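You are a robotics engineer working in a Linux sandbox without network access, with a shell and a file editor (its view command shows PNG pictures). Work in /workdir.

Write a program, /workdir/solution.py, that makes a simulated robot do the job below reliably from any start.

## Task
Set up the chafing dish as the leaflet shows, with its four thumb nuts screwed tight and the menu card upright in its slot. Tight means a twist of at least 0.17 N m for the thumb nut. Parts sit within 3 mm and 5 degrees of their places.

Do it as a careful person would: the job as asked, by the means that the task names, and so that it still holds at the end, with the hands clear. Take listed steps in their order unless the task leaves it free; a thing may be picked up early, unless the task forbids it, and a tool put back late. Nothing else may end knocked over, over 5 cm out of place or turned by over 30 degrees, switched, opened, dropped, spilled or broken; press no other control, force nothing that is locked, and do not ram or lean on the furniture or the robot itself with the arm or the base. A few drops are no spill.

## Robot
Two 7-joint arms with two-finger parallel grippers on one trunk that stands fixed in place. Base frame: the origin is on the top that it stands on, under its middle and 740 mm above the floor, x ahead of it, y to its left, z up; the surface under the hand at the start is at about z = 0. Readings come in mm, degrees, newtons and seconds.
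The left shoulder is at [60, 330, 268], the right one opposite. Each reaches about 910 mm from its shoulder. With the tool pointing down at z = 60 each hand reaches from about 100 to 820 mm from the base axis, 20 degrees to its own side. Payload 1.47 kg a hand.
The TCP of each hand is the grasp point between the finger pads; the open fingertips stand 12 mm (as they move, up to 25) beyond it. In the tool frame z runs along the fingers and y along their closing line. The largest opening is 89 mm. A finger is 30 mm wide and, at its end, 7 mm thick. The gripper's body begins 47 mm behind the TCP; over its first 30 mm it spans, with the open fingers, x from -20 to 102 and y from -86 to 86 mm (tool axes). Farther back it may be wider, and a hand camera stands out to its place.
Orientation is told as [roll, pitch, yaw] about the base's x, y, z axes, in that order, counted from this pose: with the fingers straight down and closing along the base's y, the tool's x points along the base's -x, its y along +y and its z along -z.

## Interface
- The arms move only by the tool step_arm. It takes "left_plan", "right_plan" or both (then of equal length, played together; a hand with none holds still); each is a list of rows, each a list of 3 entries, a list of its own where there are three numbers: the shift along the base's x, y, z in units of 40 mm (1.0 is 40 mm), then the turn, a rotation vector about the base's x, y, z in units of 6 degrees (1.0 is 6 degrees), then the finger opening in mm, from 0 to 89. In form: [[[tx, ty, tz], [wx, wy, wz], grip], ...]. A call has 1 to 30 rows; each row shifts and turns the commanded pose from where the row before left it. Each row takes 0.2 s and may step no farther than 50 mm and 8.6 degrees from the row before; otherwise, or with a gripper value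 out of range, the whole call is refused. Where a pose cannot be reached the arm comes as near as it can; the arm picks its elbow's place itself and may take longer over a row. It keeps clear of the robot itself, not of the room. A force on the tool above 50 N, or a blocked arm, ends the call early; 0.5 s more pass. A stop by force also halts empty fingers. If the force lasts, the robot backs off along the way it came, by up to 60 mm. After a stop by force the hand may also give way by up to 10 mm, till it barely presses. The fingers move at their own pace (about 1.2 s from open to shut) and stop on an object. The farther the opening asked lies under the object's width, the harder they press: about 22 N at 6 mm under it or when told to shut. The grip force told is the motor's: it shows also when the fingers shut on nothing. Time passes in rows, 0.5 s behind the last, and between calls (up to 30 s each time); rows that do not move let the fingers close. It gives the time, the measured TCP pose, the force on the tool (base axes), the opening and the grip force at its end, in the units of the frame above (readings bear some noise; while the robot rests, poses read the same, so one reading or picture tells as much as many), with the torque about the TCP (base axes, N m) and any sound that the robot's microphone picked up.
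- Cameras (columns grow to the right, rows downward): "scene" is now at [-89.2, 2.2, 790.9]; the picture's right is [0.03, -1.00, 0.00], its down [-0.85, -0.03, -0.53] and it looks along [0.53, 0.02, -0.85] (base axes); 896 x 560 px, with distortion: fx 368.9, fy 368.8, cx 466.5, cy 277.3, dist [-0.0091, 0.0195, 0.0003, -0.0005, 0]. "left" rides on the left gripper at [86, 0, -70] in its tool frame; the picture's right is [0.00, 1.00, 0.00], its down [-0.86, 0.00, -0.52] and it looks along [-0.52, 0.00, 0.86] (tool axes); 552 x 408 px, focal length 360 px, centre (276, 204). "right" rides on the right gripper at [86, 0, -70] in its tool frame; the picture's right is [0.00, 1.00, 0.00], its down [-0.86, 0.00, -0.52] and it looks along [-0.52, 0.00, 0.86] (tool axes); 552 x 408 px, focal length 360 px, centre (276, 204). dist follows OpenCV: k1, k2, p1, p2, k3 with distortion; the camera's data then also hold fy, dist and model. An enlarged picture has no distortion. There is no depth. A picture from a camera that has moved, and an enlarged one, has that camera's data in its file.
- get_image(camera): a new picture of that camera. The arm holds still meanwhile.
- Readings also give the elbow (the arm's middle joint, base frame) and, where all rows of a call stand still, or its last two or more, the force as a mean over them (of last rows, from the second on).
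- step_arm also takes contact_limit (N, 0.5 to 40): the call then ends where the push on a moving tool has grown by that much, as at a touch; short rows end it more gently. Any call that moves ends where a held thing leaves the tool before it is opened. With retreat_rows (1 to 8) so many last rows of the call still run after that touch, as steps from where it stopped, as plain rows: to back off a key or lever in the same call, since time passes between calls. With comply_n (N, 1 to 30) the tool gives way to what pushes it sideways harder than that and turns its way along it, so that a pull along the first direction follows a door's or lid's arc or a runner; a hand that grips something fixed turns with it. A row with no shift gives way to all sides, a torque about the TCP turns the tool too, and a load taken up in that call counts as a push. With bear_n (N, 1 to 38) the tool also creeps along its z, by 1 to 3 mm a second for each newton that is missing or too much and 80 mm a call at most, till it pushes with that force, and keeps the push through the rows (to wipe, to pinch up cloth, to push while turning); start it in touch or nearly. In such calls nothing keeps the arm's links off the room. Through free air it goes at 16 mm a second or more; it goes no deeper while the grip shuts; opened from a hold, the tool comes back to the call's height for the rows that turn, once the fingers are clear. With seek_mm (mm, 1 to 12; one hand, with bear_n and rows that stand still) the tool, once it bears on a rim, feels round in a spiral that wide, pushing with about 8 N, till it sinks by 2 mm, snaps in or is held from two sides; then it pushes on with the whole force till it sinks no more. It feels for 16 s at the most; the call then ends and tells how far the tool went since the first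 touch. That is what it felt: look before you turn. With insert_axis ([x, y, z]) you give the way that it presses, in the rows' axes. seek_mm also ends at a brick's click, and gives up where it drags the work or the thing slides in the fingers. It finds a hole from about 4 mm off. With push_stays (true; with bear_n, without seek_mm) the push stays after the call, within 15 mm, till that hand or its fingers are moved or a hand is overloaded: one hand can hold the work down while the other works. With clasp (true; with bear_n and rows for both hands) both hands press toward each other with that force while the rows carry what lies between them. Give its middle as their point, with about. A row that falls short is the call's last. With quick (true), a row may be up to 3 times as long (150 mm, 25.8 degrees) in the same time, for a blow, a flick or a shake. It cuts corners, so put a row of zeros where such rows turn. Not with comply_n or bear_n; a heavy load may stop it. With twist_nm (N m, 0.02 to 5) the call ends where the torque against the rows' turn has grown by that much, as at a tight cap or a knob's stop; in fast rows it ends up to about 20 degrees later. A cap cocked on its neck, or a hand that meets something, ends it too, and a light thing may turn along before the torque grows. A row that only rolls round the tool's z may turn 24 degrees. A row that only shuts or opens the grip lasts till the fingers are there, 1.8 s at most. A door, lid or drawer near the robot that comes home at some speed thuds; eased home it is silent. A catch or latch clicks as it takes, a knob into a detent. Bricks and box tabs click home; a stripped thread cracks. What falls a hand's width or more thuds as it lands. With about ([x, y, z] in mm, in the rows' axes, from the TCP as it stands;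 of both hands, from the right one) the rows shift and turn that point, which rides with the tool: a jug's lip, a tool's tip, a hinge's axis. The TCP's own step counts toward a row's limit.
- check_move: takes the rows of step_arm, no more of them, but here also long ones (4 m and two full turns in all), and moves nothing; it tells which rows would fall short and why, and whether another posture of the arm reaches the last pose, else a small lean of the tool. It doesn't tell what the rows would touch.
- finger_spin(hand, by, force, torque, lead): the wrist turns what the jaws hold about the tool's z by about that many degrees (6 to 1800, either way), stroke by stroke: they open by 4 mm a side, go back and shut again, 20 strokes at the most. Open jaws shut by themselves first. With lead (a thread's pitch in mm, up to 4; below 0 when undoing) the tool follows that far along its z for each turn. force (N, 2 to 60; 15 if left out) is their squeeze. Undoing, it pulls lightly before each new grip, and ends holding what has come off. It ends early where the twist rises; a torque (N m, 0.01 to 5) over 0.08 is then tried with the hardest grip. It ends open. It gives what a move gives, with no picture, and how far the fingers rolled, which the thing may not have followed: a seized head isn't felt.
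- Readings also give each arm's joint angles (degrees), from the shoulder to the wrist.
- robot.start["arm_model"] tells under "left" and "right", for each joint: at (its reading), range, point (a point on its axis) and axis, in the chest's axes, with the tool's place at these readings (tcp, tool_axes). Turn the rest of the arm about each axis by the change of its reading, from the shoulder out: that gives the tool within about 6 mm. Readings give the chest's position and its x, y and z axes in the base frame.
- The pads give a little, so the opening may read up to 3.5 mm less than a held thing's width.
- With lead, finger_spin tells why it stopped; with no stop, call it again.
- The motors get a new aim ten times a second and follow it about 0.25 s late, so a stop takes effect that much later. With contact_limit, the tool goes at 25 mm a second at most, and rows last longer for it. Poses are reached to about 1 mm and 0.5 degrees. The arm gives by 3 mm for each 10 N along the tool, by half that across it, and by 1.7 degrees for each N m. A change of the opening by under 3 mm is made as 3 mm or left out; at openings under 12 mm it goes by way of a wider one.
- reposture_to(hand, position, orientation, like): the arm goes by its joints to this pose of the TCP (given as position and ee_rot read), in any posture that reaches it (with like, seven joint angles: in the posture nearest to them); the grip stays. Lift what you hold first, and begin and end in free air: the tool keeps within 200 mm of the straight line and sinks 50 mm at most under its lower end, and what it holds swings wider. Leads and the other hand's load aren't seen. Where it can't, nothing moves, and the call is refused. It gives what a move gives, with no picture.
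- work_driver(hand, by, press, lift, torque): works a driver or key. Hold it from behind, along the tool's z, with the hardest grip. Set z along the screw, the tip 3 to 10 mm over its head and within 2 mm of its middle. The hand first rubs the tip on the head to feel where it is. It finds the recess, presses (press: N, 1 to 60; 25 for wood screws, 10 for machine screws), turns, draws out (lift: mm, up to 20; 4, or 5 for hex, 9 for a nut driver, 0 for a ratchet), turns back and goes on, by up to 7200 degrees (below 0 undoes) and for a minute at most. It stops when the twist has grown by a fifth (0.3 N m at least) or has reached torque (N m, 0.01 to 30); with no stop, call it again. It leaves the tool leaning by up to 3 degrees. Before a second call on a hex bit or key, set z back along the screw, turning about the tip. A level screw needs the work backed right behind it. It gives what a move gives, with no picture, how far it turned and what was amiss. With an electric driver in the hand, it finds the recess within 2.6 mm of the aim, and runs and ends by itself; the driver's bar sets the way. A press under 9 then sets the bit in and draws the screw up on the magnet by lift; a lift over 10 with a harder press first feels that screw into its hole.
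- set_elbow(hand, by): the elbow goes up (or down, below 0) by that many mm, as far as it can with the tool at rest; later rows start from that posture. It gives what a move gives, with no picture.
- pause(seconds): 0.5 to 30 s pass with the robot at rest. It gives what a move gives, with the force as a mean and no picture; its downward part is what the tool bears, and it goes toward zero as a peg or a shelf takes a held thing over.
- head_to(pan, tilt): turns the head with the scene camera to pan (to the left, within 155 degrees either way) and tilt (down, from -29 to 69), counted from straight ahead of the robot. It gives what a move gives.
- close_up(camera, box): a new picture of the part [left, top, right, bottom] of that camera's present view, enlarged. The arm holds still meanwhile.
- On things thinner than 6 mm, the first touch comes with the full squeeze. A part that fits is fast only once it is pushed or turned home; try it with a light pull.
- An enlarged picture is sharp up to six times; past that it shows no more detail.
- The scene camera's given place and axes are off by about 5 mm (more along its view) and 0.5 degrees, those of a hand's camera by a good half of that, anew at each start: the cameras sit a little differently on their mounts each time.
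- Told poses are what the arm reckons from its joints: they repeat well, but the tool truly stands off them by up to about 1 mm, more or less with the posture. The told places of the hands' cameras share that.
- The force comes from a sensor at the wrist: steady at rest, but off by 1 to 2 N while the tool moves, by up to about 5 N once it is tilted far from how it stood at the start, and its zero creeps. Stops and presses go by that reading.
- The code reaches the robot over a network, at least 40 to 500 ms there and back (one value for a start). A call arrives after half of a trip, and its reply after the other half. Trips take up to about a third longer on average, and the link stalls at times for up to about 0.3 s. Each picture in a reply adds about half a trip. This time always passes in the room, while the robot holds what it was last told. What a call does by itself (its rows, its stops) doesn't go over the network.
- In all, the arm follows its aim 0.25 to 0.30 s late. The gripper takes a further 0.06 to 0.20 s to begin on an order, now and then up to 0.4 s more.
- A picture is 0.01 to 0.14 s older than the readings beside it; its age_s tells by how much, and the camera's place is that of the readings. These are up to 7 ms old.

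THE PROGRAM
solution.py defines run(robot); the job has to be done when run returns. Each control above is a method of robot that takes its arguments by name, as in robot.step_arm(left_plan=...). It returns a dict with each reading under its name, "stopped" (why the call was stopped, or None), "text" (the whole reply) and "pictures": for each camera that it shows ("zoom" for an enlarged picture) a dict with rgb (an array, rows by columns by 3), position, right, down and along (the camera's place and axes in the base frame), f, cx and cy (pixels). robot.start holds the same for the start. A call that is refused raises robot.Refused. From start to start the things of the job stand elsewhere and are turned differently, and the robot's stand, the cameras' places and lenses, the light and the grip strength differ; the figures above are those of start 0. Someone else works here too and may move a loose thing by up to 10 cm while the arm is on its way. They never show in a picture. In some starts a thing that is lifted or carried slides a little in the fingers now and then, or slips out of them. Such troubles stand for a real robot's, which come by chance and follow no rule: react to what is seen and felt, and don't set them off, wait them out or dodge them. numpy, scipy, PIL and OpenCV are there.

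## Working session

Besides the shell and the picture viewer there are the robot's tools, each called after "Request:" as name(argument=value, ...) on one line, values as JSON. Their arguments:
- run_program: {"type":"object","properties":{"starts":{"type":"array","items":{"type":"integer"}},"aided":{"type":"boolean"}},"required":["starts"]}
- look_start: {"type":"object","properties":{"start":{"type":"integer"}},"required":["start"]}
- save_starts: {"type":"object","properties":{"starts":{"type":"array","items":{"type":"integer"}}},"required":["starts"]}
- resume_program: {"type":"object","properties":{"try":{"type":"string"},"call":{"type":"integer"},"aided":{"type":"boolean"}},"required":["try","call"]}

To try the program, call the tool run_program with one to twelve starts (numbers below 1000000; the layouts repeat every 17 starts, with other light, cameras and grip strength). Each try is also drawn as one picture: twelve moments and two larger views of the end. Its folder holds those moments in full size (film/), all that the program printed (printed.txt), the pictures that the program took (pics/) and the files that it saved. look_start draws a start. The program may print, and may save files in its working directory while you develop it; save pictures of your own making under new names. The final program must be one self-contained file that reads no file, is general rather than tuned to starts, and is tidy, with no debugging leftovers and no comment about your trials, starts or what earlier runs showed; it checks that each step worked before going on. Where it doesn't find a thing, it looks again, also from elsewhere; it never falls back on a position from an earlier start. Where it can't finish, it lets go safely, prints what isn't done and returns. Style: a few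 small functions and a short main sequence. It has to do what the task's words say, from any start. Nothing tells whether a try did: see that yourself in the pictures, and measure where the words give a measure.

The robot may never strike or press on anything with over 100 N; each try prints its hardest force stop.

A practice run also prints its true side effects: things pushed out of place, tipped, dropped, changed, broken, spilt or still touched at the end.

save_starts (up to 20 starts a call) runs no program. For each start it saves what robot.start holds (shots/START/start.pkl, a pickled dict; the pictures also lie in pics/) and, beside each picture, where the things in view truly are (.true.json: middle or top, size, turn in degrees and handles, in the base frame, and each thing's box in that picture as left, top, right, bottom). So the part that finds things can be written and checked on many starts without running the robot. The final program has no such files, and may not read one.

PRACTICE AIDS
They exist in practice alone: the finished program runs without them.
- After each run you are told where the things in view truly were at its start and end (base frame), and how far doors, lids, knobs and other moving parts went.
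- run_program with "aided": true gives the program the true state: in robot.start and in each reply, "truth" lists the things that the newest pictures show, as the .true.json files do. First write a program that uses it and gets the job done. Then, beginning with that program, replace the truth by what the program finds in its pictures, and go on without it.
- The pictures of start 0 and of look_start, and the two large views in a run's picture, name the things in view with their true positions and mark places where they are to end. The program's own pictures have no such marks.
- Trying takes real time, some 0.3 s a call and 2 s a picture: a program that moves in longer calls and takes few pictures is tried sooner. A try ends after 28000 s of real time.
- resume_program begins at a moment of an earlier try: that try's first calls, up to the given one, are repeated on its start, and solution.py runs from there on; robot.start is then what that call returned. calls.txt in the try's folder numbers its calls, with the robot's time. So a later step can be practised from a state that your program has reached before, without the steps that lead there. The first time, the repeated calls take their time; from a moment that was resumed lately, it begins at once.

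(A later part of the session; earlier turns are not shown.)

```bash
cd /workdir && cat src/a_geometry.py src/b_parts.py
```

```text
"""Sets up the chafing dish in the leaflet's order.

Parts are found by fitting their edges in the pictures, carried along paths that are checked against
a model of the table, set down by touch and then looked at again. Units: mm, degrees, newtons.
"""
from contextlib import suppress
from dataclasses import dataclass, field
from itertools import product
from operator import attrgetter, itemgetter

import cv2
import numpy as np
from scipy.ndimage import gaussian_filter1d
from scipy.spatial.transform import Rotation


class Trouble(Exception):
    """A step didn't work out."""


# ---------------------------------------------------------------- poses

EYE = np.eye(4)
DOWN = np.diag([-1.0, 1, -1, 1])
CORNERS = list(product((-1, 1), (-1, 1)))
inv, norm = np.linalg.inv, np.linalg.norm


def pose(x=0, y=0, z=0, yaw=0, pitch=0, roll=0):
    T = np.eye(4)
    T[:3, :3] = Rotation.from_euler("xyz", [roll, pitch, yaw], degrees=True).as_matrix()
    T[:3, 3] = x, y, z
    return T


def from_axes(x, y, z, origin):
    T = np.eye(4)
    T[:3] = np.transpose([x, y, z, origin])
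    return T


def from_twist(twist):
    return from_axes(*cv2.Rodrigues(np.radians(twist[3:]))[0].T, twist[:3])


def apply(T, points):
    return np.asarray(points) @ T[:3, :3].T + T[:3, 3]


def shifted(T, x=0, y=0, z=0):
    T = T.copy()
    T[:3, 3] += x, y, z
    return T


def turn_between(A, B):
    """The rotation vector, in base axes, that turns pose A into pose B."""
    return np.degrees(cv2.Rodrigues(B[:3, :3] @ A[:3, :3].T)[0].ravel())


def distance(A, B):
    return norm(A[:3, 3] - B[:3, 3])


def heading(vector):
    return np.degrees(np.arctan2(vector[1], vector[0]))


def lean(T):
    return np.degrees(np.arccos(np.clip(T[2, 2], -1, 1)))


# ---------------------------------------------------------------- the kit

GREY, YELLOW = 0, 1


def edge_rows(points, tangents, sign, channel):
    """Edge samples; sign tells whether the inside is higher (1) or lower (-1) in the channel, or either (0)."""
    tangents = tangents / norm(tangents, axis=1)[:, None]
    return np.c_[points, tangents, np.full(len(points), sign), np.full(len(points), channel)]


def outline(corners, count, sign, channel=GREY):
    """Samples spread evenly round a polygon that runs anticlockwise as the camera sees it."""
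    sides = np.roll(corners, -1, 0) - corners
    lengths = norm(sides, axis=1)
    along = (np.arange(count) + 0.5) / count * lengths.sum()
    i = np.searchsorted(lengths.cumsum(), along)
    part = 1 - (lengths.cumsum()[i] - along) / lengths[i]
    return edge_rows(corners[i] + part[:, None] * sides[i], sides[i], sign, channel)


def oblong(width, depth, z, x=0, y=0):
    return np.array([[x + a * width / 2, y + b * depth / 2, z] for a, b in ((-1, -1), (1, -1), (1, 1), (-1, 1))])


def slim_outline(width, depth, z, sign, channel=GREY, y=0):
    """Samples round a slim oblong, with enough of them on its ends."""
    return outline(oblong(2 * depth, depth, z, y=y), 24, sign, channel) * np.r_[width / depth / 2, np.ones(7)]


def circle(radius, z, x=0, y=0):
    a = np.radians(np.arange(0, 360, 10))
    return np.c_[x + radius * np.cos(a), y + radius * np.sin(a), np.full(len(a), z)]


def rounded(width, depth, z, radius):
    ring = circle(radius, z)
    return ring + np.sign(ring.round(6)) * [width / 2 - radius, depth / 2 - radius, 0]


def block(width, depth, foot, top, x=0, y=0, frame=EYE):
    return frame @ pose(x, y, (foot + top) / 2), np.array([width, depth, top - foot]) / 2


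def disc(radius, foot, top, x=0):
    return [block(1.9 * radius, 1.1 * radius, foot, top, frame=pose(x, yaw=yaw)) for yaw in (0, 60, 120)]


def walls(width, depth, thick, foot, top, x=0, y=0):
    return ([block(thick, depth, foot, top, x + s * (width - thick) / 2, y) for s in (-1, 1)]
            + [block(width, thick, foot, top, x, y + s * (depth - thick) / 2) for s in (-1, 1)])


@dataclass(eq=False)
class Hold:
    """A way to take a part: the tool's pose in the part's frame, and the width between the pads."""
    grasp: np.ndarray
    width: float
    cost: float


@dataclass(eq=False)
class Kind:
    name: str
    size: float
    period: int                                     # it looks the same after this turn; 0 if round
    edges: list
    solids: list
    hulls: list = field(default_factory=list)       # convex bodies seen by their silhouettes
    holds: list = field(default_factory=list)
    drags: list = field(default_factory=list)       # holds for sliding it along
    twins: list = field(default_factory=list)       # poses in which it looks nearly the same
    topples: int = 40                               # the most that it may lean after a fall
    berth: float = 14                               # the fingers open by this much more than its width
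    droop: float = 0                                # how far its free end may sag in the fingers
    vague: float = 1                                # its true edges may lie this far from the ones given
    tint: float = -1                                # the least yellowness of its middle

    @property
    def box(self):
        """The middle and the half sizes of a box round it."""
        corners = Part(self, EYE).corners
        return (corners.min(0) + corners.max(0)) / 2, np.ptp(corners, axis=0) / 2

    @property
    def span(self):
        return 2 * norm(self.box[1])


@dataclass(eq=False)
class Part:
    kind: Kind
    pose: np.ndarray
    base: "Part" = None                             # the part that it sits in or on
    lost: bool = False
    nudges: int = 0

    @property
    def root(self):
        return self.base.root if self.base else self

    @property
    def solids(self):
        return [(self.pose @ frame, half) for frame, half in self.kind.solids]

    @property
    def corners(self):
        return np.vstack([apply(frame, list(product(*zip(-half, half)))) for frame, half in self.solids])

    @property
    def middle(self):
        return apply(self.pose, self.kind.box[0])

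    def moved(self, move):
        return Part(self.kind, move @ self.pose)


def turns_of(kind):
    """The turns about its upright axis after which a part looks the same."""
    return range(0, 360, kind.period or 15)


def nearest_like(kind, T, near):
    """Of the poses in which a part looks as it does at T, the one that is turned least from `near`."""
    return min((T @ pose(yaw=yaw) for yaw in turns_of(kind)), key=lambda like: norm(turn_between(like, near)))


def fingertip(gap):
    """How far the fingertips stand beyond the TCP at this opening."""
    return np.sqrt(55 ** 2 - (gap / 2 - 9) ** 2) - 30


def pad_reach(tilt):
    """How far a tilted pad reaches under its middle."""
    return 15 * (abs(np.cos(np.radians(tilt))) + abs(np.sin(np.radians(tilt))))


def hold_at(pads, width, cost):
    return Hold(pads @ DOWN @ pose(z=15 - fingertip(width)), width, cost)


def from_above(x, y, low, yaw, width, cost=0):
    """Holds at several tilts, in which the fingers reach down to the level `low`."""
    return [hold_at(pose(x, y, low + pad_reach(tilt), yaw, tilt), width, cost + 0.8 * abs(tilt))
            for tilt in range(-48, 49, 12)]


def all_round(low, width, step=15, cost=0):
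    return [hold for yaw in range(0, 360, step) for hold in from_above(0, 0, low, yaw, width, cost)]


def both_ways(x, y, low, yaw, width, cost=0):
    return [hold for s in (-1, 1) for flip in (0, 180) for hold in from_above(s * x, s * y, low, yaw + flip, width, cost)]


def slanted(levels, tilt, width):
    """Holds that keep the fingers off the table when the part lies on its +x side."""
    return [hold_at(pose(min(0, width / 2 - 1 - pad_reach(tilt)), 0, z, 0, tilt + more) @ pose(yaw=flip), width,
                    45 + 4 * i + abs(more) / 2)
            for i, z in enumerate(levels) for more in (0, -8, 8) for flip in (0, 180)]


SOCKETS = [(137 * a, 60 * b) for a, b in CORNERS]
BOARD = pose(roll=60) @ pose(y=151.5)
FLANGE = outline(oblong(236, 166, 46), 140, 1)

TRAY = Kind(
    "burner tray", 310, 360,
    edges=[outline(oblong(310, 202, 12, y=-11), 144, 1), slim_outline(80, 12.8, 24, 1, YELLOW, -102)]
    + [outline(oblong(16.6, 16.6, 34, x, y), 8, -1) for x, y in SOCKETS]
    + [outline(circle(30.5, 24, x), 12, -1) for x in (-55, 55)],
    solids=[block(310, 202, 0, 12, y=-11)] + walls(80, 12.8, 4, 12, 24, y=-102)
    + [wall for x, y in SOCKETS for wall in walls(24.6, 24.6, 4, 12, 34, x, y)],
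    drags=both_ways(0, 0, 14, 90, 56), twins=[pose(y=-22, yaw=180)])
CAN = Kind(
    "fuel can", 58, 0,
    edges=[outline(circle(27.75, 39.8), 36, 0), outline(circle(29.4, 4.5), 32, -1, YELLOW),
           outline(circle(29.4, 35), 32, 1, YELLOW)],
    solids=disc(29, 0, 40),
    holds=all_round(17, 58) + slanted([4], -135, 58) + slanted([21], -90, 58), topples=180)
LEG = Kind(
    "leg", 60, 90,
    edges=[outline(oblong(15.7, 15.7, 100), 20, 0)],
    hulls=[(np.r_[oblong(15.8, 15.8, 0), oblong(15.8, 15.8, 100)], 40, 0, GREY),
           (np.r_[circle(3.1, 104), circle(3.1, 120.2), circle(2.1, 121.2)], 12, 0, GREY)],
    solids=[block(16, 16, 0, 100), block(6, 6, 100, 121)],
    holds=all_round(64, 16, 90) + all_round(79, 16, 90, 6) + slanted([80, 95, 62], -45, 16)
    + slanted([50, 25, 75], -90, 16),
    twins=[pose(yaw=30), pose(yaw=60)], topples=120)
FRAME = Kind(
    "pan frame", 306, 180,
    edges=[outline(oblong(306, 178, 12), 160, 1), outline(oblong(223, 153, 12), 120, -1)]
    + [outline(circle(3.9, 12, x, y), 8, -1) for x, y in SOCKETS],
    solids=[block(41.5, 178, 0, 12, x=s * 132.25) for s in (-1, 1)]
    + [block(223, 12.5, 0, 12, y=s * 82.75) for s in (-1, 1)],
    holds=[hold for (low, cost), off in product(((-8, 0), (0.7, 4)), (0, -12, 12))
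           for hold in both_ways(132.25, off, low, 90, 41.5, cost + 2 * abs(off))
           + both_ways(off, 82.75, low, 0, 12.5, cost + 2 * abs(off) + 50)],
    drags=[hold for off in (0, -30, 30, -60, 60) for hold in both_ways(132.25, off, 3, 90, 41.5, abs(off) / 6)],
    topples=64)
NUT = Kind(
    "thumb nut", 25, 0,
    edges=[outline(circle(10.65, 17.25), 16, 0), outline(circle(12.15, 12.45), 16, 0), outline(circle(4.4, 0), 12, 0)],
    hulls=[(np.r_[circle(12.3, 0), circle(12.3, 12.45), circle(10.65, 17.25), circle(3, 20)], 32, 1, YELLOW)],
    solids=disc(12.5, 0, 12.5) + disc(10.7, 12.5, 17.5),
    holds=all_round(2.5, 24.5) + slanted([18], -45, 24.5) + slanted([-2.5], -135, 24.5) + slanted([7], -90, 24.5),
    twins=[pose(z=20, roll=180)], topples=180, tint=0.33)
PAN = Kind(
    "water pan", 236, 180,
    edges=[FLANGE[abs(FLANGE[:, 1]) > 26], outline(rounded(215.4, 145.4, 46, 5), 100, -1)],
    solids=walls(220, 150, 3, 0, 43) + walls(236, 166, 11, 43, 46) + [block(220, 150, 0, 3)]
    + [block(4, 50, 46, 70, x=s * 116) for s in (-1, 1)],
    holds=both_ways(116, 0, 48, 90, 4),
    drags=both_ways(116, 0, 48, 90, 4) + both_ways(0, 77.5, 34, 0, 11, 10), topples=88, droop=70)
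DISH = Kind(
    "food dish", 138, 180,
    edges=[outline(rounded(95, 131, 63.5, 7), 56, -1)],
    hulls=[(np.r_[rounded(99, 135, 4, 9), rounded(101.5, 137.5, 63.5, 10)], 72, 1, GREY)],
    solids=walls(102, 138, 3.5, 0, 64) + [block(102, 138, 0, 3)],
    holds=both_ways(49, 0, 46, 90, 4) + both_ways(0, 67, 46, 0, 4, 30)
    + [hold for a, b in CORNERS for hold in from_above(49 * a, 43 * b, 46, 90 * b, 4, 8)],
    drags=both_ways(0, 67, 50, 0, 4), topples=88)
LID = Kind(
    "dish lid", 138, 180,
    edges=[outline(oblong(100, 138, 10.5), 72, 1)],
    hulls=[(np.r_[circle(12, 20), circle(12, 30)], 20, -1, GREY)],
    solids=[block(100, 138, 8, 11), block(90, 126, 0, 8)] + disc(12, 11, 31),
    holds=all_round(14, 24), drags=all_round(14, 24), topples=64)
CARD = Kind(
    "menu card", 70, 180,
    edges=[slim_outline(69, 4, 55, 1)],
    hulls=[(np.r_[oblong(70, 4, 0), oblong(70, 4, 55)], 48, 1, GREY)],
    solids=[block(70, 4, 0, 55)],
    holds=all_round(43, 4, 180) + all_round(46, 4, 180, 10) + all_round(49, 4, 180, 30), berth=30)
RACK = Kind(
    "rack", 320, 360,
    edges=[outline(oblong(190, 36, 25, x=-75), 60, 1), outline(oblong(130, 36, 5, x=85), 40, 1)],
    solids=[block(320, 36, 0, 5, x=-10), block(190, 36, 5, 25, x=-75), block(86, 18, 5, 17, x=95)],
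    twins=[pose(-150, yaw=180)])
EASEL, TIPPED_EASEL = EASELS = [Kind(
    "leaflet", 426, 360,
    edges=[outline(apply(T @ BOARD, oblong(426, 304, 0)), 72, 1), outline(apply(T, oblong(426, 192, 3, y=96.5)), 48, 1)],
    solids=[block(426, 304, -3, 0, frame=T @ BOARD), block(426, 192, 0, 3, y=96.5, frame=T)],
    vague=6) for T in (pose(y=-96.5), pose(y=-132, roll=-98.9) @ pose(y=-193))]

IN_RACK = [Part(CARD, pose(95, 0, 5))] + [Part(LEG, pose(-50 * i, 0, 5)) for i in range(4)]
KIT = {TRAY: 1, RACK: 1, FRAME: 1, PAN: 1, DISH: 2, LID: 2, CAN: 2, NUT: 4}
```

```bash
cd /workdir && cat src/c_vision.py src/d_reach.py
```

```text
# ---------------------------------------------------------------- seeing

ON_TABLE = np.array([30, 30, 0.01, 0.01, 0.01, 15])
NEAR = np.array([3, 3, 0.01, 0.01, 0.01, 1])
STILL = NEAR / 3
ROUGH = np.array([30, 30, 4, 0.5, 0.5, 15])
ANY_WAY = np.array([15, 15, 15, 10, 10, 10])
FIXED = np.full(6, 1e-4)
QUALITY = attrgetter("quality")


def blocked(points, eye, solids):
    """Which points are hidden from the eye by these boxes."""
    if not solids:
        return np.zeros(len(points), bool)
    frames, half = np.array([s[0] for s in solids]), np.array([s[1] for s in solids])[..., None] - 0.6
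    back = frames[:, :3, :3].transpose(0, 2, 1)
    start, ray = back @ (points.T - frames[:, :3, 3:]), back @ (eye - points).T + 1e-9
    a, b = (-half - start) / ray, (half - start) / ray
    enter, leave = np.minimum(a, b).max(1), np.maximum(a, b).min(1)
    return ((enter < leave) & (enter > 0) & (enter < 1)).any(0)


class Picture:
    """An undistorted picture, as a grey and a yellowness channel, with its camera."""

    def __init__(self, data, mount=EYE, fingers=()):
        self.told = from_axes(data["right"], data["down"], data["along"], data["position"])
        self.pose = self.told @ mount
        self.f, self.centre = data["f"], np.array([data["cx"], data["cy"]])
        self.fingers = list(fingers)
        rgb = data["rgb"].astype("f")
        smooth = cv2.GaussianBlur(rgb, (0, 0), 1)
        warm, blue = smooth[..., :2].mean(2), smooth[..., 2]
        self.channels = np.array([rgb.mean(2), (warm - blue) / (warm + blue + 12)])
        self.size = np.array(rgb.shape[1::-1])

    def project(self, points):
        local = (points - self.pose[:3, 3]) @ self.pose[:3, :3]
        return local[..., :2] / np.maximum(local[..., 2:], 1) * self.f + self.centre

    def scale(self, points):
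        """Pixels to the mm at these points."""
        return self.f / np.maximum((points - self.pose[:3, 3]) @ self.pose[:3, 2], 1)

    def sightline(self, pixel, levels):
        """The points at these levels that show at the pixel."""
        ray = self.pose[:3, :3] @ np.r_[(pixel - self.centre) / self.f, 1]
        return self.pose[:3, 3] + np.outer((levels - self.pose[2, 3]) / ray[2], ray)

    def inside(self, pixels, rim=4):
        return ((pixels > rim) & (pixels < self.size - rim)).all(-1)

    def tint(self, part):
        """The yellowness of the picture where the part's middle is."""
        pixels = self.project((part.corners + 2 * part.corners.mean(0)) / 3).astype(int).clip(0, self.size - 1)
        return np.median(self.channels[YELLOW, pixels[:, 1], pixels[:, 0]])

    def edges(self, parts, solids=()):
        """The parts' unhidden edge samples: points, pixels, inward normals in the picture, signs, channels."""
        eye, samples = self.pose[:3, 3], []
        for part in parts:
            T, rows = part.pose, np.vstack(part.kind.edges or [np.zeros((0, 8))])
            rows = [rows[~blocked(apply(T, rows[:, :3]), eye, part.solids)]]
            for corners, count, sign, channel in part.kind.hulls:
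                order = cv2.convexHull(self.project(apply(T, corners)).astype("f"), clockwise=True, returnPoints=False)
                rows.append(outline(corners[order.ravel()], count, sign, channel))
            rows = np.vstack(rows)
            rows[:, :3], rows[:, 3:6] = apply(T, rows[:, :3]), rows[:, 3:6] @ T[:3, :3].T
            rows[:, 6] *= np.where((T[2, 3] > 6) & (rows[:, 7] == GREY), 0.25, 1)
            others = [solid for other in parts if other is not part for solid in other.solids]
            samples.append(rows[~blocked(rows[:, :3], eye, self.fingers + list(solids) + others)])
        rows = np.vstack(samples)
        pixels = self.project(rows[:, :3])
        along = self.project(rows[:, :3] + rows[:, 3:6]) - pixels
        normals = along[:, ::-1] * [1, -1] / (norm(along, axis=1)[:, None] + 1e-9)
        return rows[:, :3], pixels, normals, rows[:, 6], rows[:, 7].astype(int)

    def match(self, parts, reach, solids):
        """For each edge sample in view: how far (mm) along its normal the picture shows an edge, if at all."""
        sample = self.edges(parts, solids)
        points, pixels, normals, signs, channels = [a[self.inside(sample[1])] for a in sample]
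        if not len(points):
            return points, normals, np.zeros(0), np.zeros(0, bool)
        scale = self.scale(points)
        span = np.clip(reach * scale, 2, 45)[:, None]
        steps = np.arange(-int(span.max() + 3), int(span.max() + 3) + 0.1, 0.5)
        sideways = normals[:, ::-1] * [-1, 1]
        profile = np.zeros((len(points), len(steps)))
        for aside, channel in product((-3, -1.5, 0, 1.5, 3), set(channels)):
            grid = (pixels + aside * sideways - 0.5)[:, None] + steps[:, None] * normals[:, None]
            values = cv2.remap(self.channels[channel], grid.astype("f"), None, cv2.INTER_LINEAR,
                               borderMode=cv2.BORDER_REPLICATE)
            profile += values * (channels == channel)[:, None] / 5
        slope = 2 * gaussian_filter1d(profile, 1.6, axis=1, order=1)
        slope = slope * signs[:, None] + abs(slope) * (1 - abs(signs[:, None]))
        strength = slope / np.where(channels[:, None] == GREY, 0.03 * (profile + 25), 0.008)
        peak = (slope >= np.roll(slope, 1, 1)) & (slope >= np.roll(slope, -1, 1)) & (abs(steps) <= span)
        merit = peak * (strength > 1) * np.sqrt(np.maximum(slope, 0)) * np.exp(-(steps / span) ** 2)
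        i, k = np.arange(len(points)), merit.argmax(1).clip(1, len(steps) - 2)
        before, at, after = slope[i, k - 1], slope[i, k], slope[i, k + 1]
        offset = steps[k] + 0.25 * (before - after) / np.minimum(before - 2 * at + after, -1e-9)
        return points, normals, offset / scale, merit[i, k] > 0

    def direction_maps(self, slack, ignored=()):
        """Edge strength within `slack` pixels, for each channel: 16 directions, then 16 of either sign."""
        maps = []
        for image, floor in ((np.log(self.channels[GREY] + 15), 0.035), (self.channels[YELLOW], 0.02)):
            gy, gx = np.gradient(cv2.GaussianBlur(image, (0, 0), max(0.8, slack / 3)))
            size = np.hypot(gx, gy) + 1e-9
            weight = size ** 2 / (size ** 2 + (floor / max(1, slack / 3)) ** 2)
            kernel = np.ones((2 * round(slack) + 1,) * 2, "u1")
            signed = []
            for a in np.arange(16) * np.pi / 8:
                facing = ((gx * float(np.cos(a)) + gy * float(np.sin(a))) / size - 0.7).clip(0) / 0.3
                near = cv2.dilate((255 * facing * weight).astype("u1"), kernel)
                signed.append(cv2.blur(near, kernel.shape))
            maps += signed + [np.maximum(signed[k], signed[k - 8]) for k in range(16)]
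        blind = np.pad(np.zeros(self.size[::-1] - 2, "u1"), 1, constant_values=1)
        for corners in ignored:
            cv2.fillConvexPoly(blind, cv2.convexHull(self.project(corners).astype("i4")), 1)
        return np.where(blind, np.uint8(60), maps)


@dataclass
class Fit:
    move: np.ndarray
    quality: float                                  # the share of the edge samples in view that the pictures show
    count: int
    mount: np.ndarray


def fit(parts, pictures, spread=ON_TABLE, axes=None, solids=(), reach=6, mount_spread=FIXED):
    """The move, of about `spread` along and about `axes`, that lays the parts' edges on the pictures' edges."""
    axes = pose(*parts[0].pose[:3, 3]) if axes is None else axes
    move, mount = EYE, inv(pictures[0].told) @ pictures[0].pose
    prior, x = 1.0 / np.r_[spread, mount_spread] ** 2, np.zeros(12)
    if not parts[0].kind.period and lean(parts[0].pose) < 45:
        prior[5] = 1e6
    for span in np.geomspace(reach, parts[0].kind.vague, 7):
        rows, misses, hits, ways = [], [], [], []
        for picture in pictures:
            points, normals, offset, found = picture.match([p.moved(move) for p in parts], span, solids)
            hits.append(found & (abs(offset) < np.maximum(0.7 * span, 1.1 / picture.scale(points))))
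            seen = apply(inv(picture.pose), points)
            pull = np.c_[normals, -(normals * seen[:, :2]).sum(1) / seen[:, 2]]
            push = pull @ picture.pose[:3, :3].T @ axes[:3, :3]
            arm = apply(inv(axes), points) - x[:3]
            ways.append(push[:, :2] / (norm(push[:, :2], axis=1)[:, None] + 1e-9))
            rows.append(np.c_[push, np.radians(np.cross(arm, push)), -pull, -np.radians(np.cross(seen, pull))][found])
            misses.append(offset[found])
        J, miss, step = np.vstack(rows), np.concatenate(misses), np.zeros(12)
        for softness in (1, 0.5, 0.3, 0.3):
            weight = 2 / (1 + ((miss - J @ step) / (softness * span)) ** 2) ** 2
            step = np.linalg.solve(J.T * weight @ J + np.diag(prior), J.T @ (weight * miss) - prior * x)
        x += step
        move = axes @ from_twist(x[:6]) @ inv(axes)
        if mount_spread is not FIXED:
            for picture in pictures:
                picture.pose = picture.told @ mount @ from_twist(x[6:])
    hits, ways = np.concatenate(hits), np.vstack(ways)
    worst = np.linalg.eigvals(np.linalg.solve(ways.T @ ways + 3 * np.eye(2), ways.T * hits @ ways + 1.2 * np.eye(2))).real
    return Fit(move, min(hits.sum() / (len(hits) + 3), 1.6 * worst.min()), len(hits), mount @ from_twist(x[6:]))


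def best_fit(best, parts, starts, enough, *arguments):
    """The best of a first fit and those begun at these moves, which are tried until one is good enough."""
    for start in starts:
        if best.quality < enough:
            found = fit([part.moved(start) for part in parts], *arguments)
            found.move = found.move @ start
            best = max(best, found, key=QUALITY)
    return best


def likeness(picture, maps, parts, shifts):
    """How well the picture's edges suit the parts, for each of the shifts."""
    points, _, normals, signs, channels = [a[::1 + len(a) // 80] for a in picture.edges(parts)]
    way = np.round(np.arctan2(normals[:, 1], normals[:, 0]) * 8 / np.pi + 8 * (signs < 0)).astype(int) % 16
    seen, moves = apply(inv(picture.pose), points).astype("f"), (shifts @ picture.pose[:3, :3]).astype("f")
    x, y, z = seen.T[:, None] + moves.T[..., None]
    u, v = [(a / z.clip(1) * picture.f + int(centre)).clip(0, int(size) - 1).astype(int)
            for a, centre, size in zip((x, y), picture.centre, picture.size)]
    return maps[32 * channels + 16 * (abs(signs) < 1) + way, v, u].sum(1) / (len(points) + 3)


def search(parts, picture, area, count, ignored=()):
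    """The likeliest places for a group of parts, given at the origin, within area = (x0, x1, y0, y1)."""
    kind = parts[0].kind
    step = np.clip(kind.size / 25, 2, 10)
    middle = np.array([np.mean(area[:2]), np.mean(area[2:]), 0])
    maps = picture.direction_maps(np.clip(0.6 * step * picture.scale(middle), 1, 9), ignored)
    period = kind.period if lean(parts[0].pose) < 1 else 360
    tile = np.arange(-15, 16) * step
    shifts = np.array(list(product(tile, tile, [0])))
    found, best = [], []
    for x, y in product(*[np.arange(low + tile[-1], high + tile[-1], 31 * step) for low, high in (area[:2], area[2:])]):
        if picture.inside(picture.project(apply(pose(x, y), tile[-1] * oblong(2, 2, 0))), -60).any():
            for yaw in np.arange(0, period or 1, np.degrees(2 * step / kind.size)):
                score = likeness(picture, maps, [part.moved(pose(x, y, 0, yaw)) for part in parts], shifts)
                found += [(score[i], x + shifts[i, 0], y + shifts[i, 1], yaw) for i in np.argsort(score)[:-40:-1]]
    for _, x, y, yaw in sorted(found, reverse=True)[:3000]:
        if len(best) < count and all(np.hypot(x - a, y - b) > step + 10 or 4 < abs(yaw - c) < period - 4
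                                     for a, b, c in best):
            best.append((x, y, yaw))
    return [pose(x, y, 0, yaw) @ twin for x, y, yaw in best for twin in [EYE] + kind.twins]


def attitudes(kind):
    """Turns that cover the ways in which a fallen part may lie."""
    step = np.clip(1500 / kind.span, 8, 20)
    for tilt in np.linspace(0, kind.topples, round(kind.topples / step) + 1):
        spins = kind.period if kind.topples < 90 or not tilt else 0
        for towards in np.linspace(0, 360, int(360 * np.sin(np.radians(tilt)) / step) + 1, endpoint=False):
            for spin in np.arange(0, spins or 1, step):
                yield pose(yaw=towards, pitch=tilt) @ pose(yaw=spin)


def search_anyhow(kind, pictures, point, count=16):
    """The likeliest poses of a part that lies anyhow on the first picture's line of sight to the point."""
    first, step, centred = pictures[0], max(2.2, kind.span / 30), pose(*-kind.box[0])
    along = first.sightline(first.project(point), np.arange(5, 190, 0.8 * step)) - point
    across = step * np.array(list(product(range(-10, 11), repeat=2))) @ first.pose[:3, :2].T
    maps = [picture.direction_maps(np.clip(0.8 * step * picture.scale(point), 1, 12)) for picture in pictures]
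    parts = [Part(kind, pose(*point) @ turn @ centred) for turn in attitudes(kind)]
    rough = sorted([(likeness(first, maps[0], [part], across), part) for part in parts], key=lambda pair: -pair[0].max())
    found, best = [], []
    for score, part in rough[:1200]:
        shifts = (across[np.argsort(score)[-10:], None] + along).reshape(-1, 3)
        score = sum(likeness(picture, one, [part], shifts) for picture, one in zip(pictures, maps))
        score *= part.corners[:, 2].min() + shifts[:, 2] > -1.5 * step
        found.append((score.max(), shifted(part.pose, *shifts[score.argmax()])))
    for _, T in sorted(found, key=lambda pair: -pair[0])[:20 * count]:
        corners = Part(kind, T).corners
        if len(best) < count and all(abs(corners - Part(kind, other).corners).max() > 2.5 * step for other in best):
            best.append(T)
    return [T @ twin for T in best for twin in [EYE] + kind.twins]


def differences(before, after):
    """Where two pictures from the same place differ."""
    grey = np.log((after.channels[GREY] + 20) / (before.channels[GREY] + 20))
    change = abs(grey - np.median(grey)) + 2 * abs(after.channels[YELLOW] - before.channels[YELLOW])
    return cv2.GaussianBlur(change, (0, 0), 1.5) > 0.2


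# ---------------------------------------------------------------- the arms' shape and reach

SIDES = {"left": -1, "right": 1}
CAMERA = from_axes([0, 1, 0], [-0.8563, 0, -0.5165], [-0.5165, 0, 0.8563], [86, 0, -70])
LINKS = np.array([[0, 0, 0], [0, 0, 293], [52.5, 0, 0], [-77.5, 0, 342.5], [0, 0, 0], [-76, 0, 97], [0, 0, 150]])
LIMITS = np.array([[-150, -100, -150, 38, -150, 8, -166], [150, 110, 150, 170, 150, 170, 166]])
TOOL = 7
ARM_BALLS = np.array(                               # link, place in the link's frame, radius
    [[1, 0, y, z, radius] for y, radius in ((0, 60), (38, 64), (72, 68)) for z in (0, 35, 70, 100)]
    + [[1, 0, 0, z, 55] for z in range(140, 300, 40)]
    + [[3, 0, y, 0, 62] for y in (-40, 40)]
    + [[3, -77.5, 0, z, 58] for z in range(20, 340, 50)]
    + [[5, 0, y, 0, 55] for y in (-35, 35)]
    + [[5, -76, 0, z, 55] for z in (0, 45, 90)])
FURNITURE = [block(3000, 3000, -50, 0), block(70, 60, 0, 900, x=-10), block(90, 50, 230, 310, x=15)]
FURNITURE += [block(120, 120, 0, 155, 60, 330 * side) for side in (-1, 1)]


def link_frames(side, joints):
    """The frame of each joint, then that of the tool."""
    T, frames = shifted(EYE, 60, -330 * side, 268), []
    for i, angle in enumerate(np.radians(joints)):
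        c, s, turn = np.cos(angle), np.sin(angle), np.eye(4)
        turn[:3, :3] = [[c, 0, s], [0, 1, 0], [-s, 0, c]] if i % 2 else [[c, -s * side, 0], [s * side, c, 0], [0, 0, 1]]
        frames.append(T @ turn)
        T = shifted(frames[-1], *frames[-1][:3, :3] @ LINKS[i])
    return np.array(frames + [T @ np.diag([-1.0, -1, 1, 1])])


def solve_joints(side, T, swivel, guess=None):
    """The joint angles for tool pose T with the third joint at `swivel`; None if out of reach."""
    wrist = apply(T, [0, 0, -247]) - [60, -330 * side, 268]
    if norm(wrist) > 725:
        return None
    roll = side * (180 - (heading(-T[:3, 0]) - heading(wrist)) % 360)
    joints = np.array([side * heading(wrist) - 0.8 * swivel, 10, swivel, 100, 0, 70, roll] if guess is None else guess)
    free = [0, 1, 3, 4, 5, 6]
    for _ in range(30):
        frames = link_frames(side, joints)
        miss = np.r_[T[:3, 3] - frames[TOOL, :3, 3], 200 * np.radians(turn_between(frames[TOOL], T))]
        if abs(miss).max() < 0.05:
            if guess is None:
                joints[6] = (joints[6] + 180) % 360 - 180
            return joints if ((joints > LIMITS[0]) & (joints < LIMITS[1])).all() else None
        axes = np.array([frames[i, :3, 1] if i % 2 else side * frames[i, :3, 2] for i in free])
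        J = np.vstack([np.cross(axes, frames[TOOL, :3, 3] - frames[free, :3, 3]).T, 200 * axes.T])
        step = np.degrees(np.linalg.solve(J.T @ J + 4 * np.eye(6), J.T @ miss))
        joints[free] += step * min(1, 25 / abs(step).max())
    return None


def raised(joints, angle):
    """The posture with the whole arm swung up about the shoulder."""
    return joints + angle * np.array([0, -1, 0, 0, 0, 1, 0])


def postures_along(path, strides):
    """Postures along a path, its first left out, no farther apart than these turns of the joints."""
    return [joints for a, b in zip(path, path[1:]) if abs(a - b).max() > 0.3
            for joints in np.linspace(a, b, int((abs(a - b) / strides).max()) + 2)[1:]]


def backed(T, height):
    """Tool pose T drawn back by `height`, as straight up as the fingers can go along what they straddle."""
    up = np.array([0, 0, 1.0]) - T[2, 1] * T[:3, 1]
    return shifted(T, *up * height / norm(up))


def finger_solids(T, gap):
    tip, half = fingertip(gap), gap / 2
    return [block(width, thick, foot, top, y=s * (half + aside), frame=T) for s in (-1, 1)
            for width, thick, aside, foot, top in ((31, 8, 4, tip - 12, tip + 1), (33, 15, 7.5, -40, tip - 9),
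                                                   (40, 50, 27, -60, tip - 36))]


def hand_balls(gap):
    tip, half = fingertip(gap), gap / 2
    finger = ([[x, half + 3.5, tip - z, 3.5] for x in (-11.5, -6, 0, 6, 11.5) for z in (3.5, 9)]
              + [[x, half + 6.5, tip - z, 6.5] for x in (-8.5, 0, 8.5) for z in (16, 24, 32)]
              + [[x, half + 18, tip - 44, 11] for x in (-6, 6)]
              + [[0, 37 + 0.74 * half, -43, 17], [0, 28, -72, 25], [0, 15, -105, 37], [0, 12, -145, 42]])
    balls = np.vstack([finger, np.multiply(finger, [1, -1, 1, 1]), [[84, 0, -78, 25], [50, 0, -100, 22]]])
    return np.c_[np.full(len(balls), TOOL), balls]


def points_in(solids):
    return np.vstack([apply(frame, list(product(*[np.linspace(-h, h, int(h // 14) + 2) for h in half])))
                      for frame, half in solids])


def load_balls(kind, carried):
    """Points all over a part that rides with the tool, and where they would be if it sagged."""
    points = points_in(Part(kind, carried).solids)
    sagged = points + np.outer(abs(points[:, 1]), [0, 0, kind.droop / kind.size])
    return np.array([[TOOL, *point, 0] for point in np.unique(np.r_[points, sagged], axis=0)])


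def placed_balls(side, joints, balls):
    frames = link_frames(side, joints)
    frames[:TOOL, :, 1] *= side
    frames = frames[balls[:, 0].astype(int)]
    return np.einsum("nij,nj->ni", frames[:, :3, :3], balls[:, 1:4]) + frames[:, :3, 3], balls[:, 4]


class Room:
    """Boxes to keep clear of."""

    def __init__(self, solids):
        self.frames, self.half = np.array([s[0] for s in solids]), np.array([s[1] for s in solids])

    def clearance(self, centres, radii=0):
        local = (centres[None] - self.frames[:, None, :3, 3]) @ self.frames[:, :3, :3]
        outside = np.maximum(abs(local) - self.half[:, None], 0)
        return (np.sqrt(np.einsum("ijk,ijk->ij", outside, outside).min(0)) - radii).min()


def gap_between(these, those):
    return min(Room(those).clearance(points_in(these)), Room(these).clearance(points_in(those)))
```

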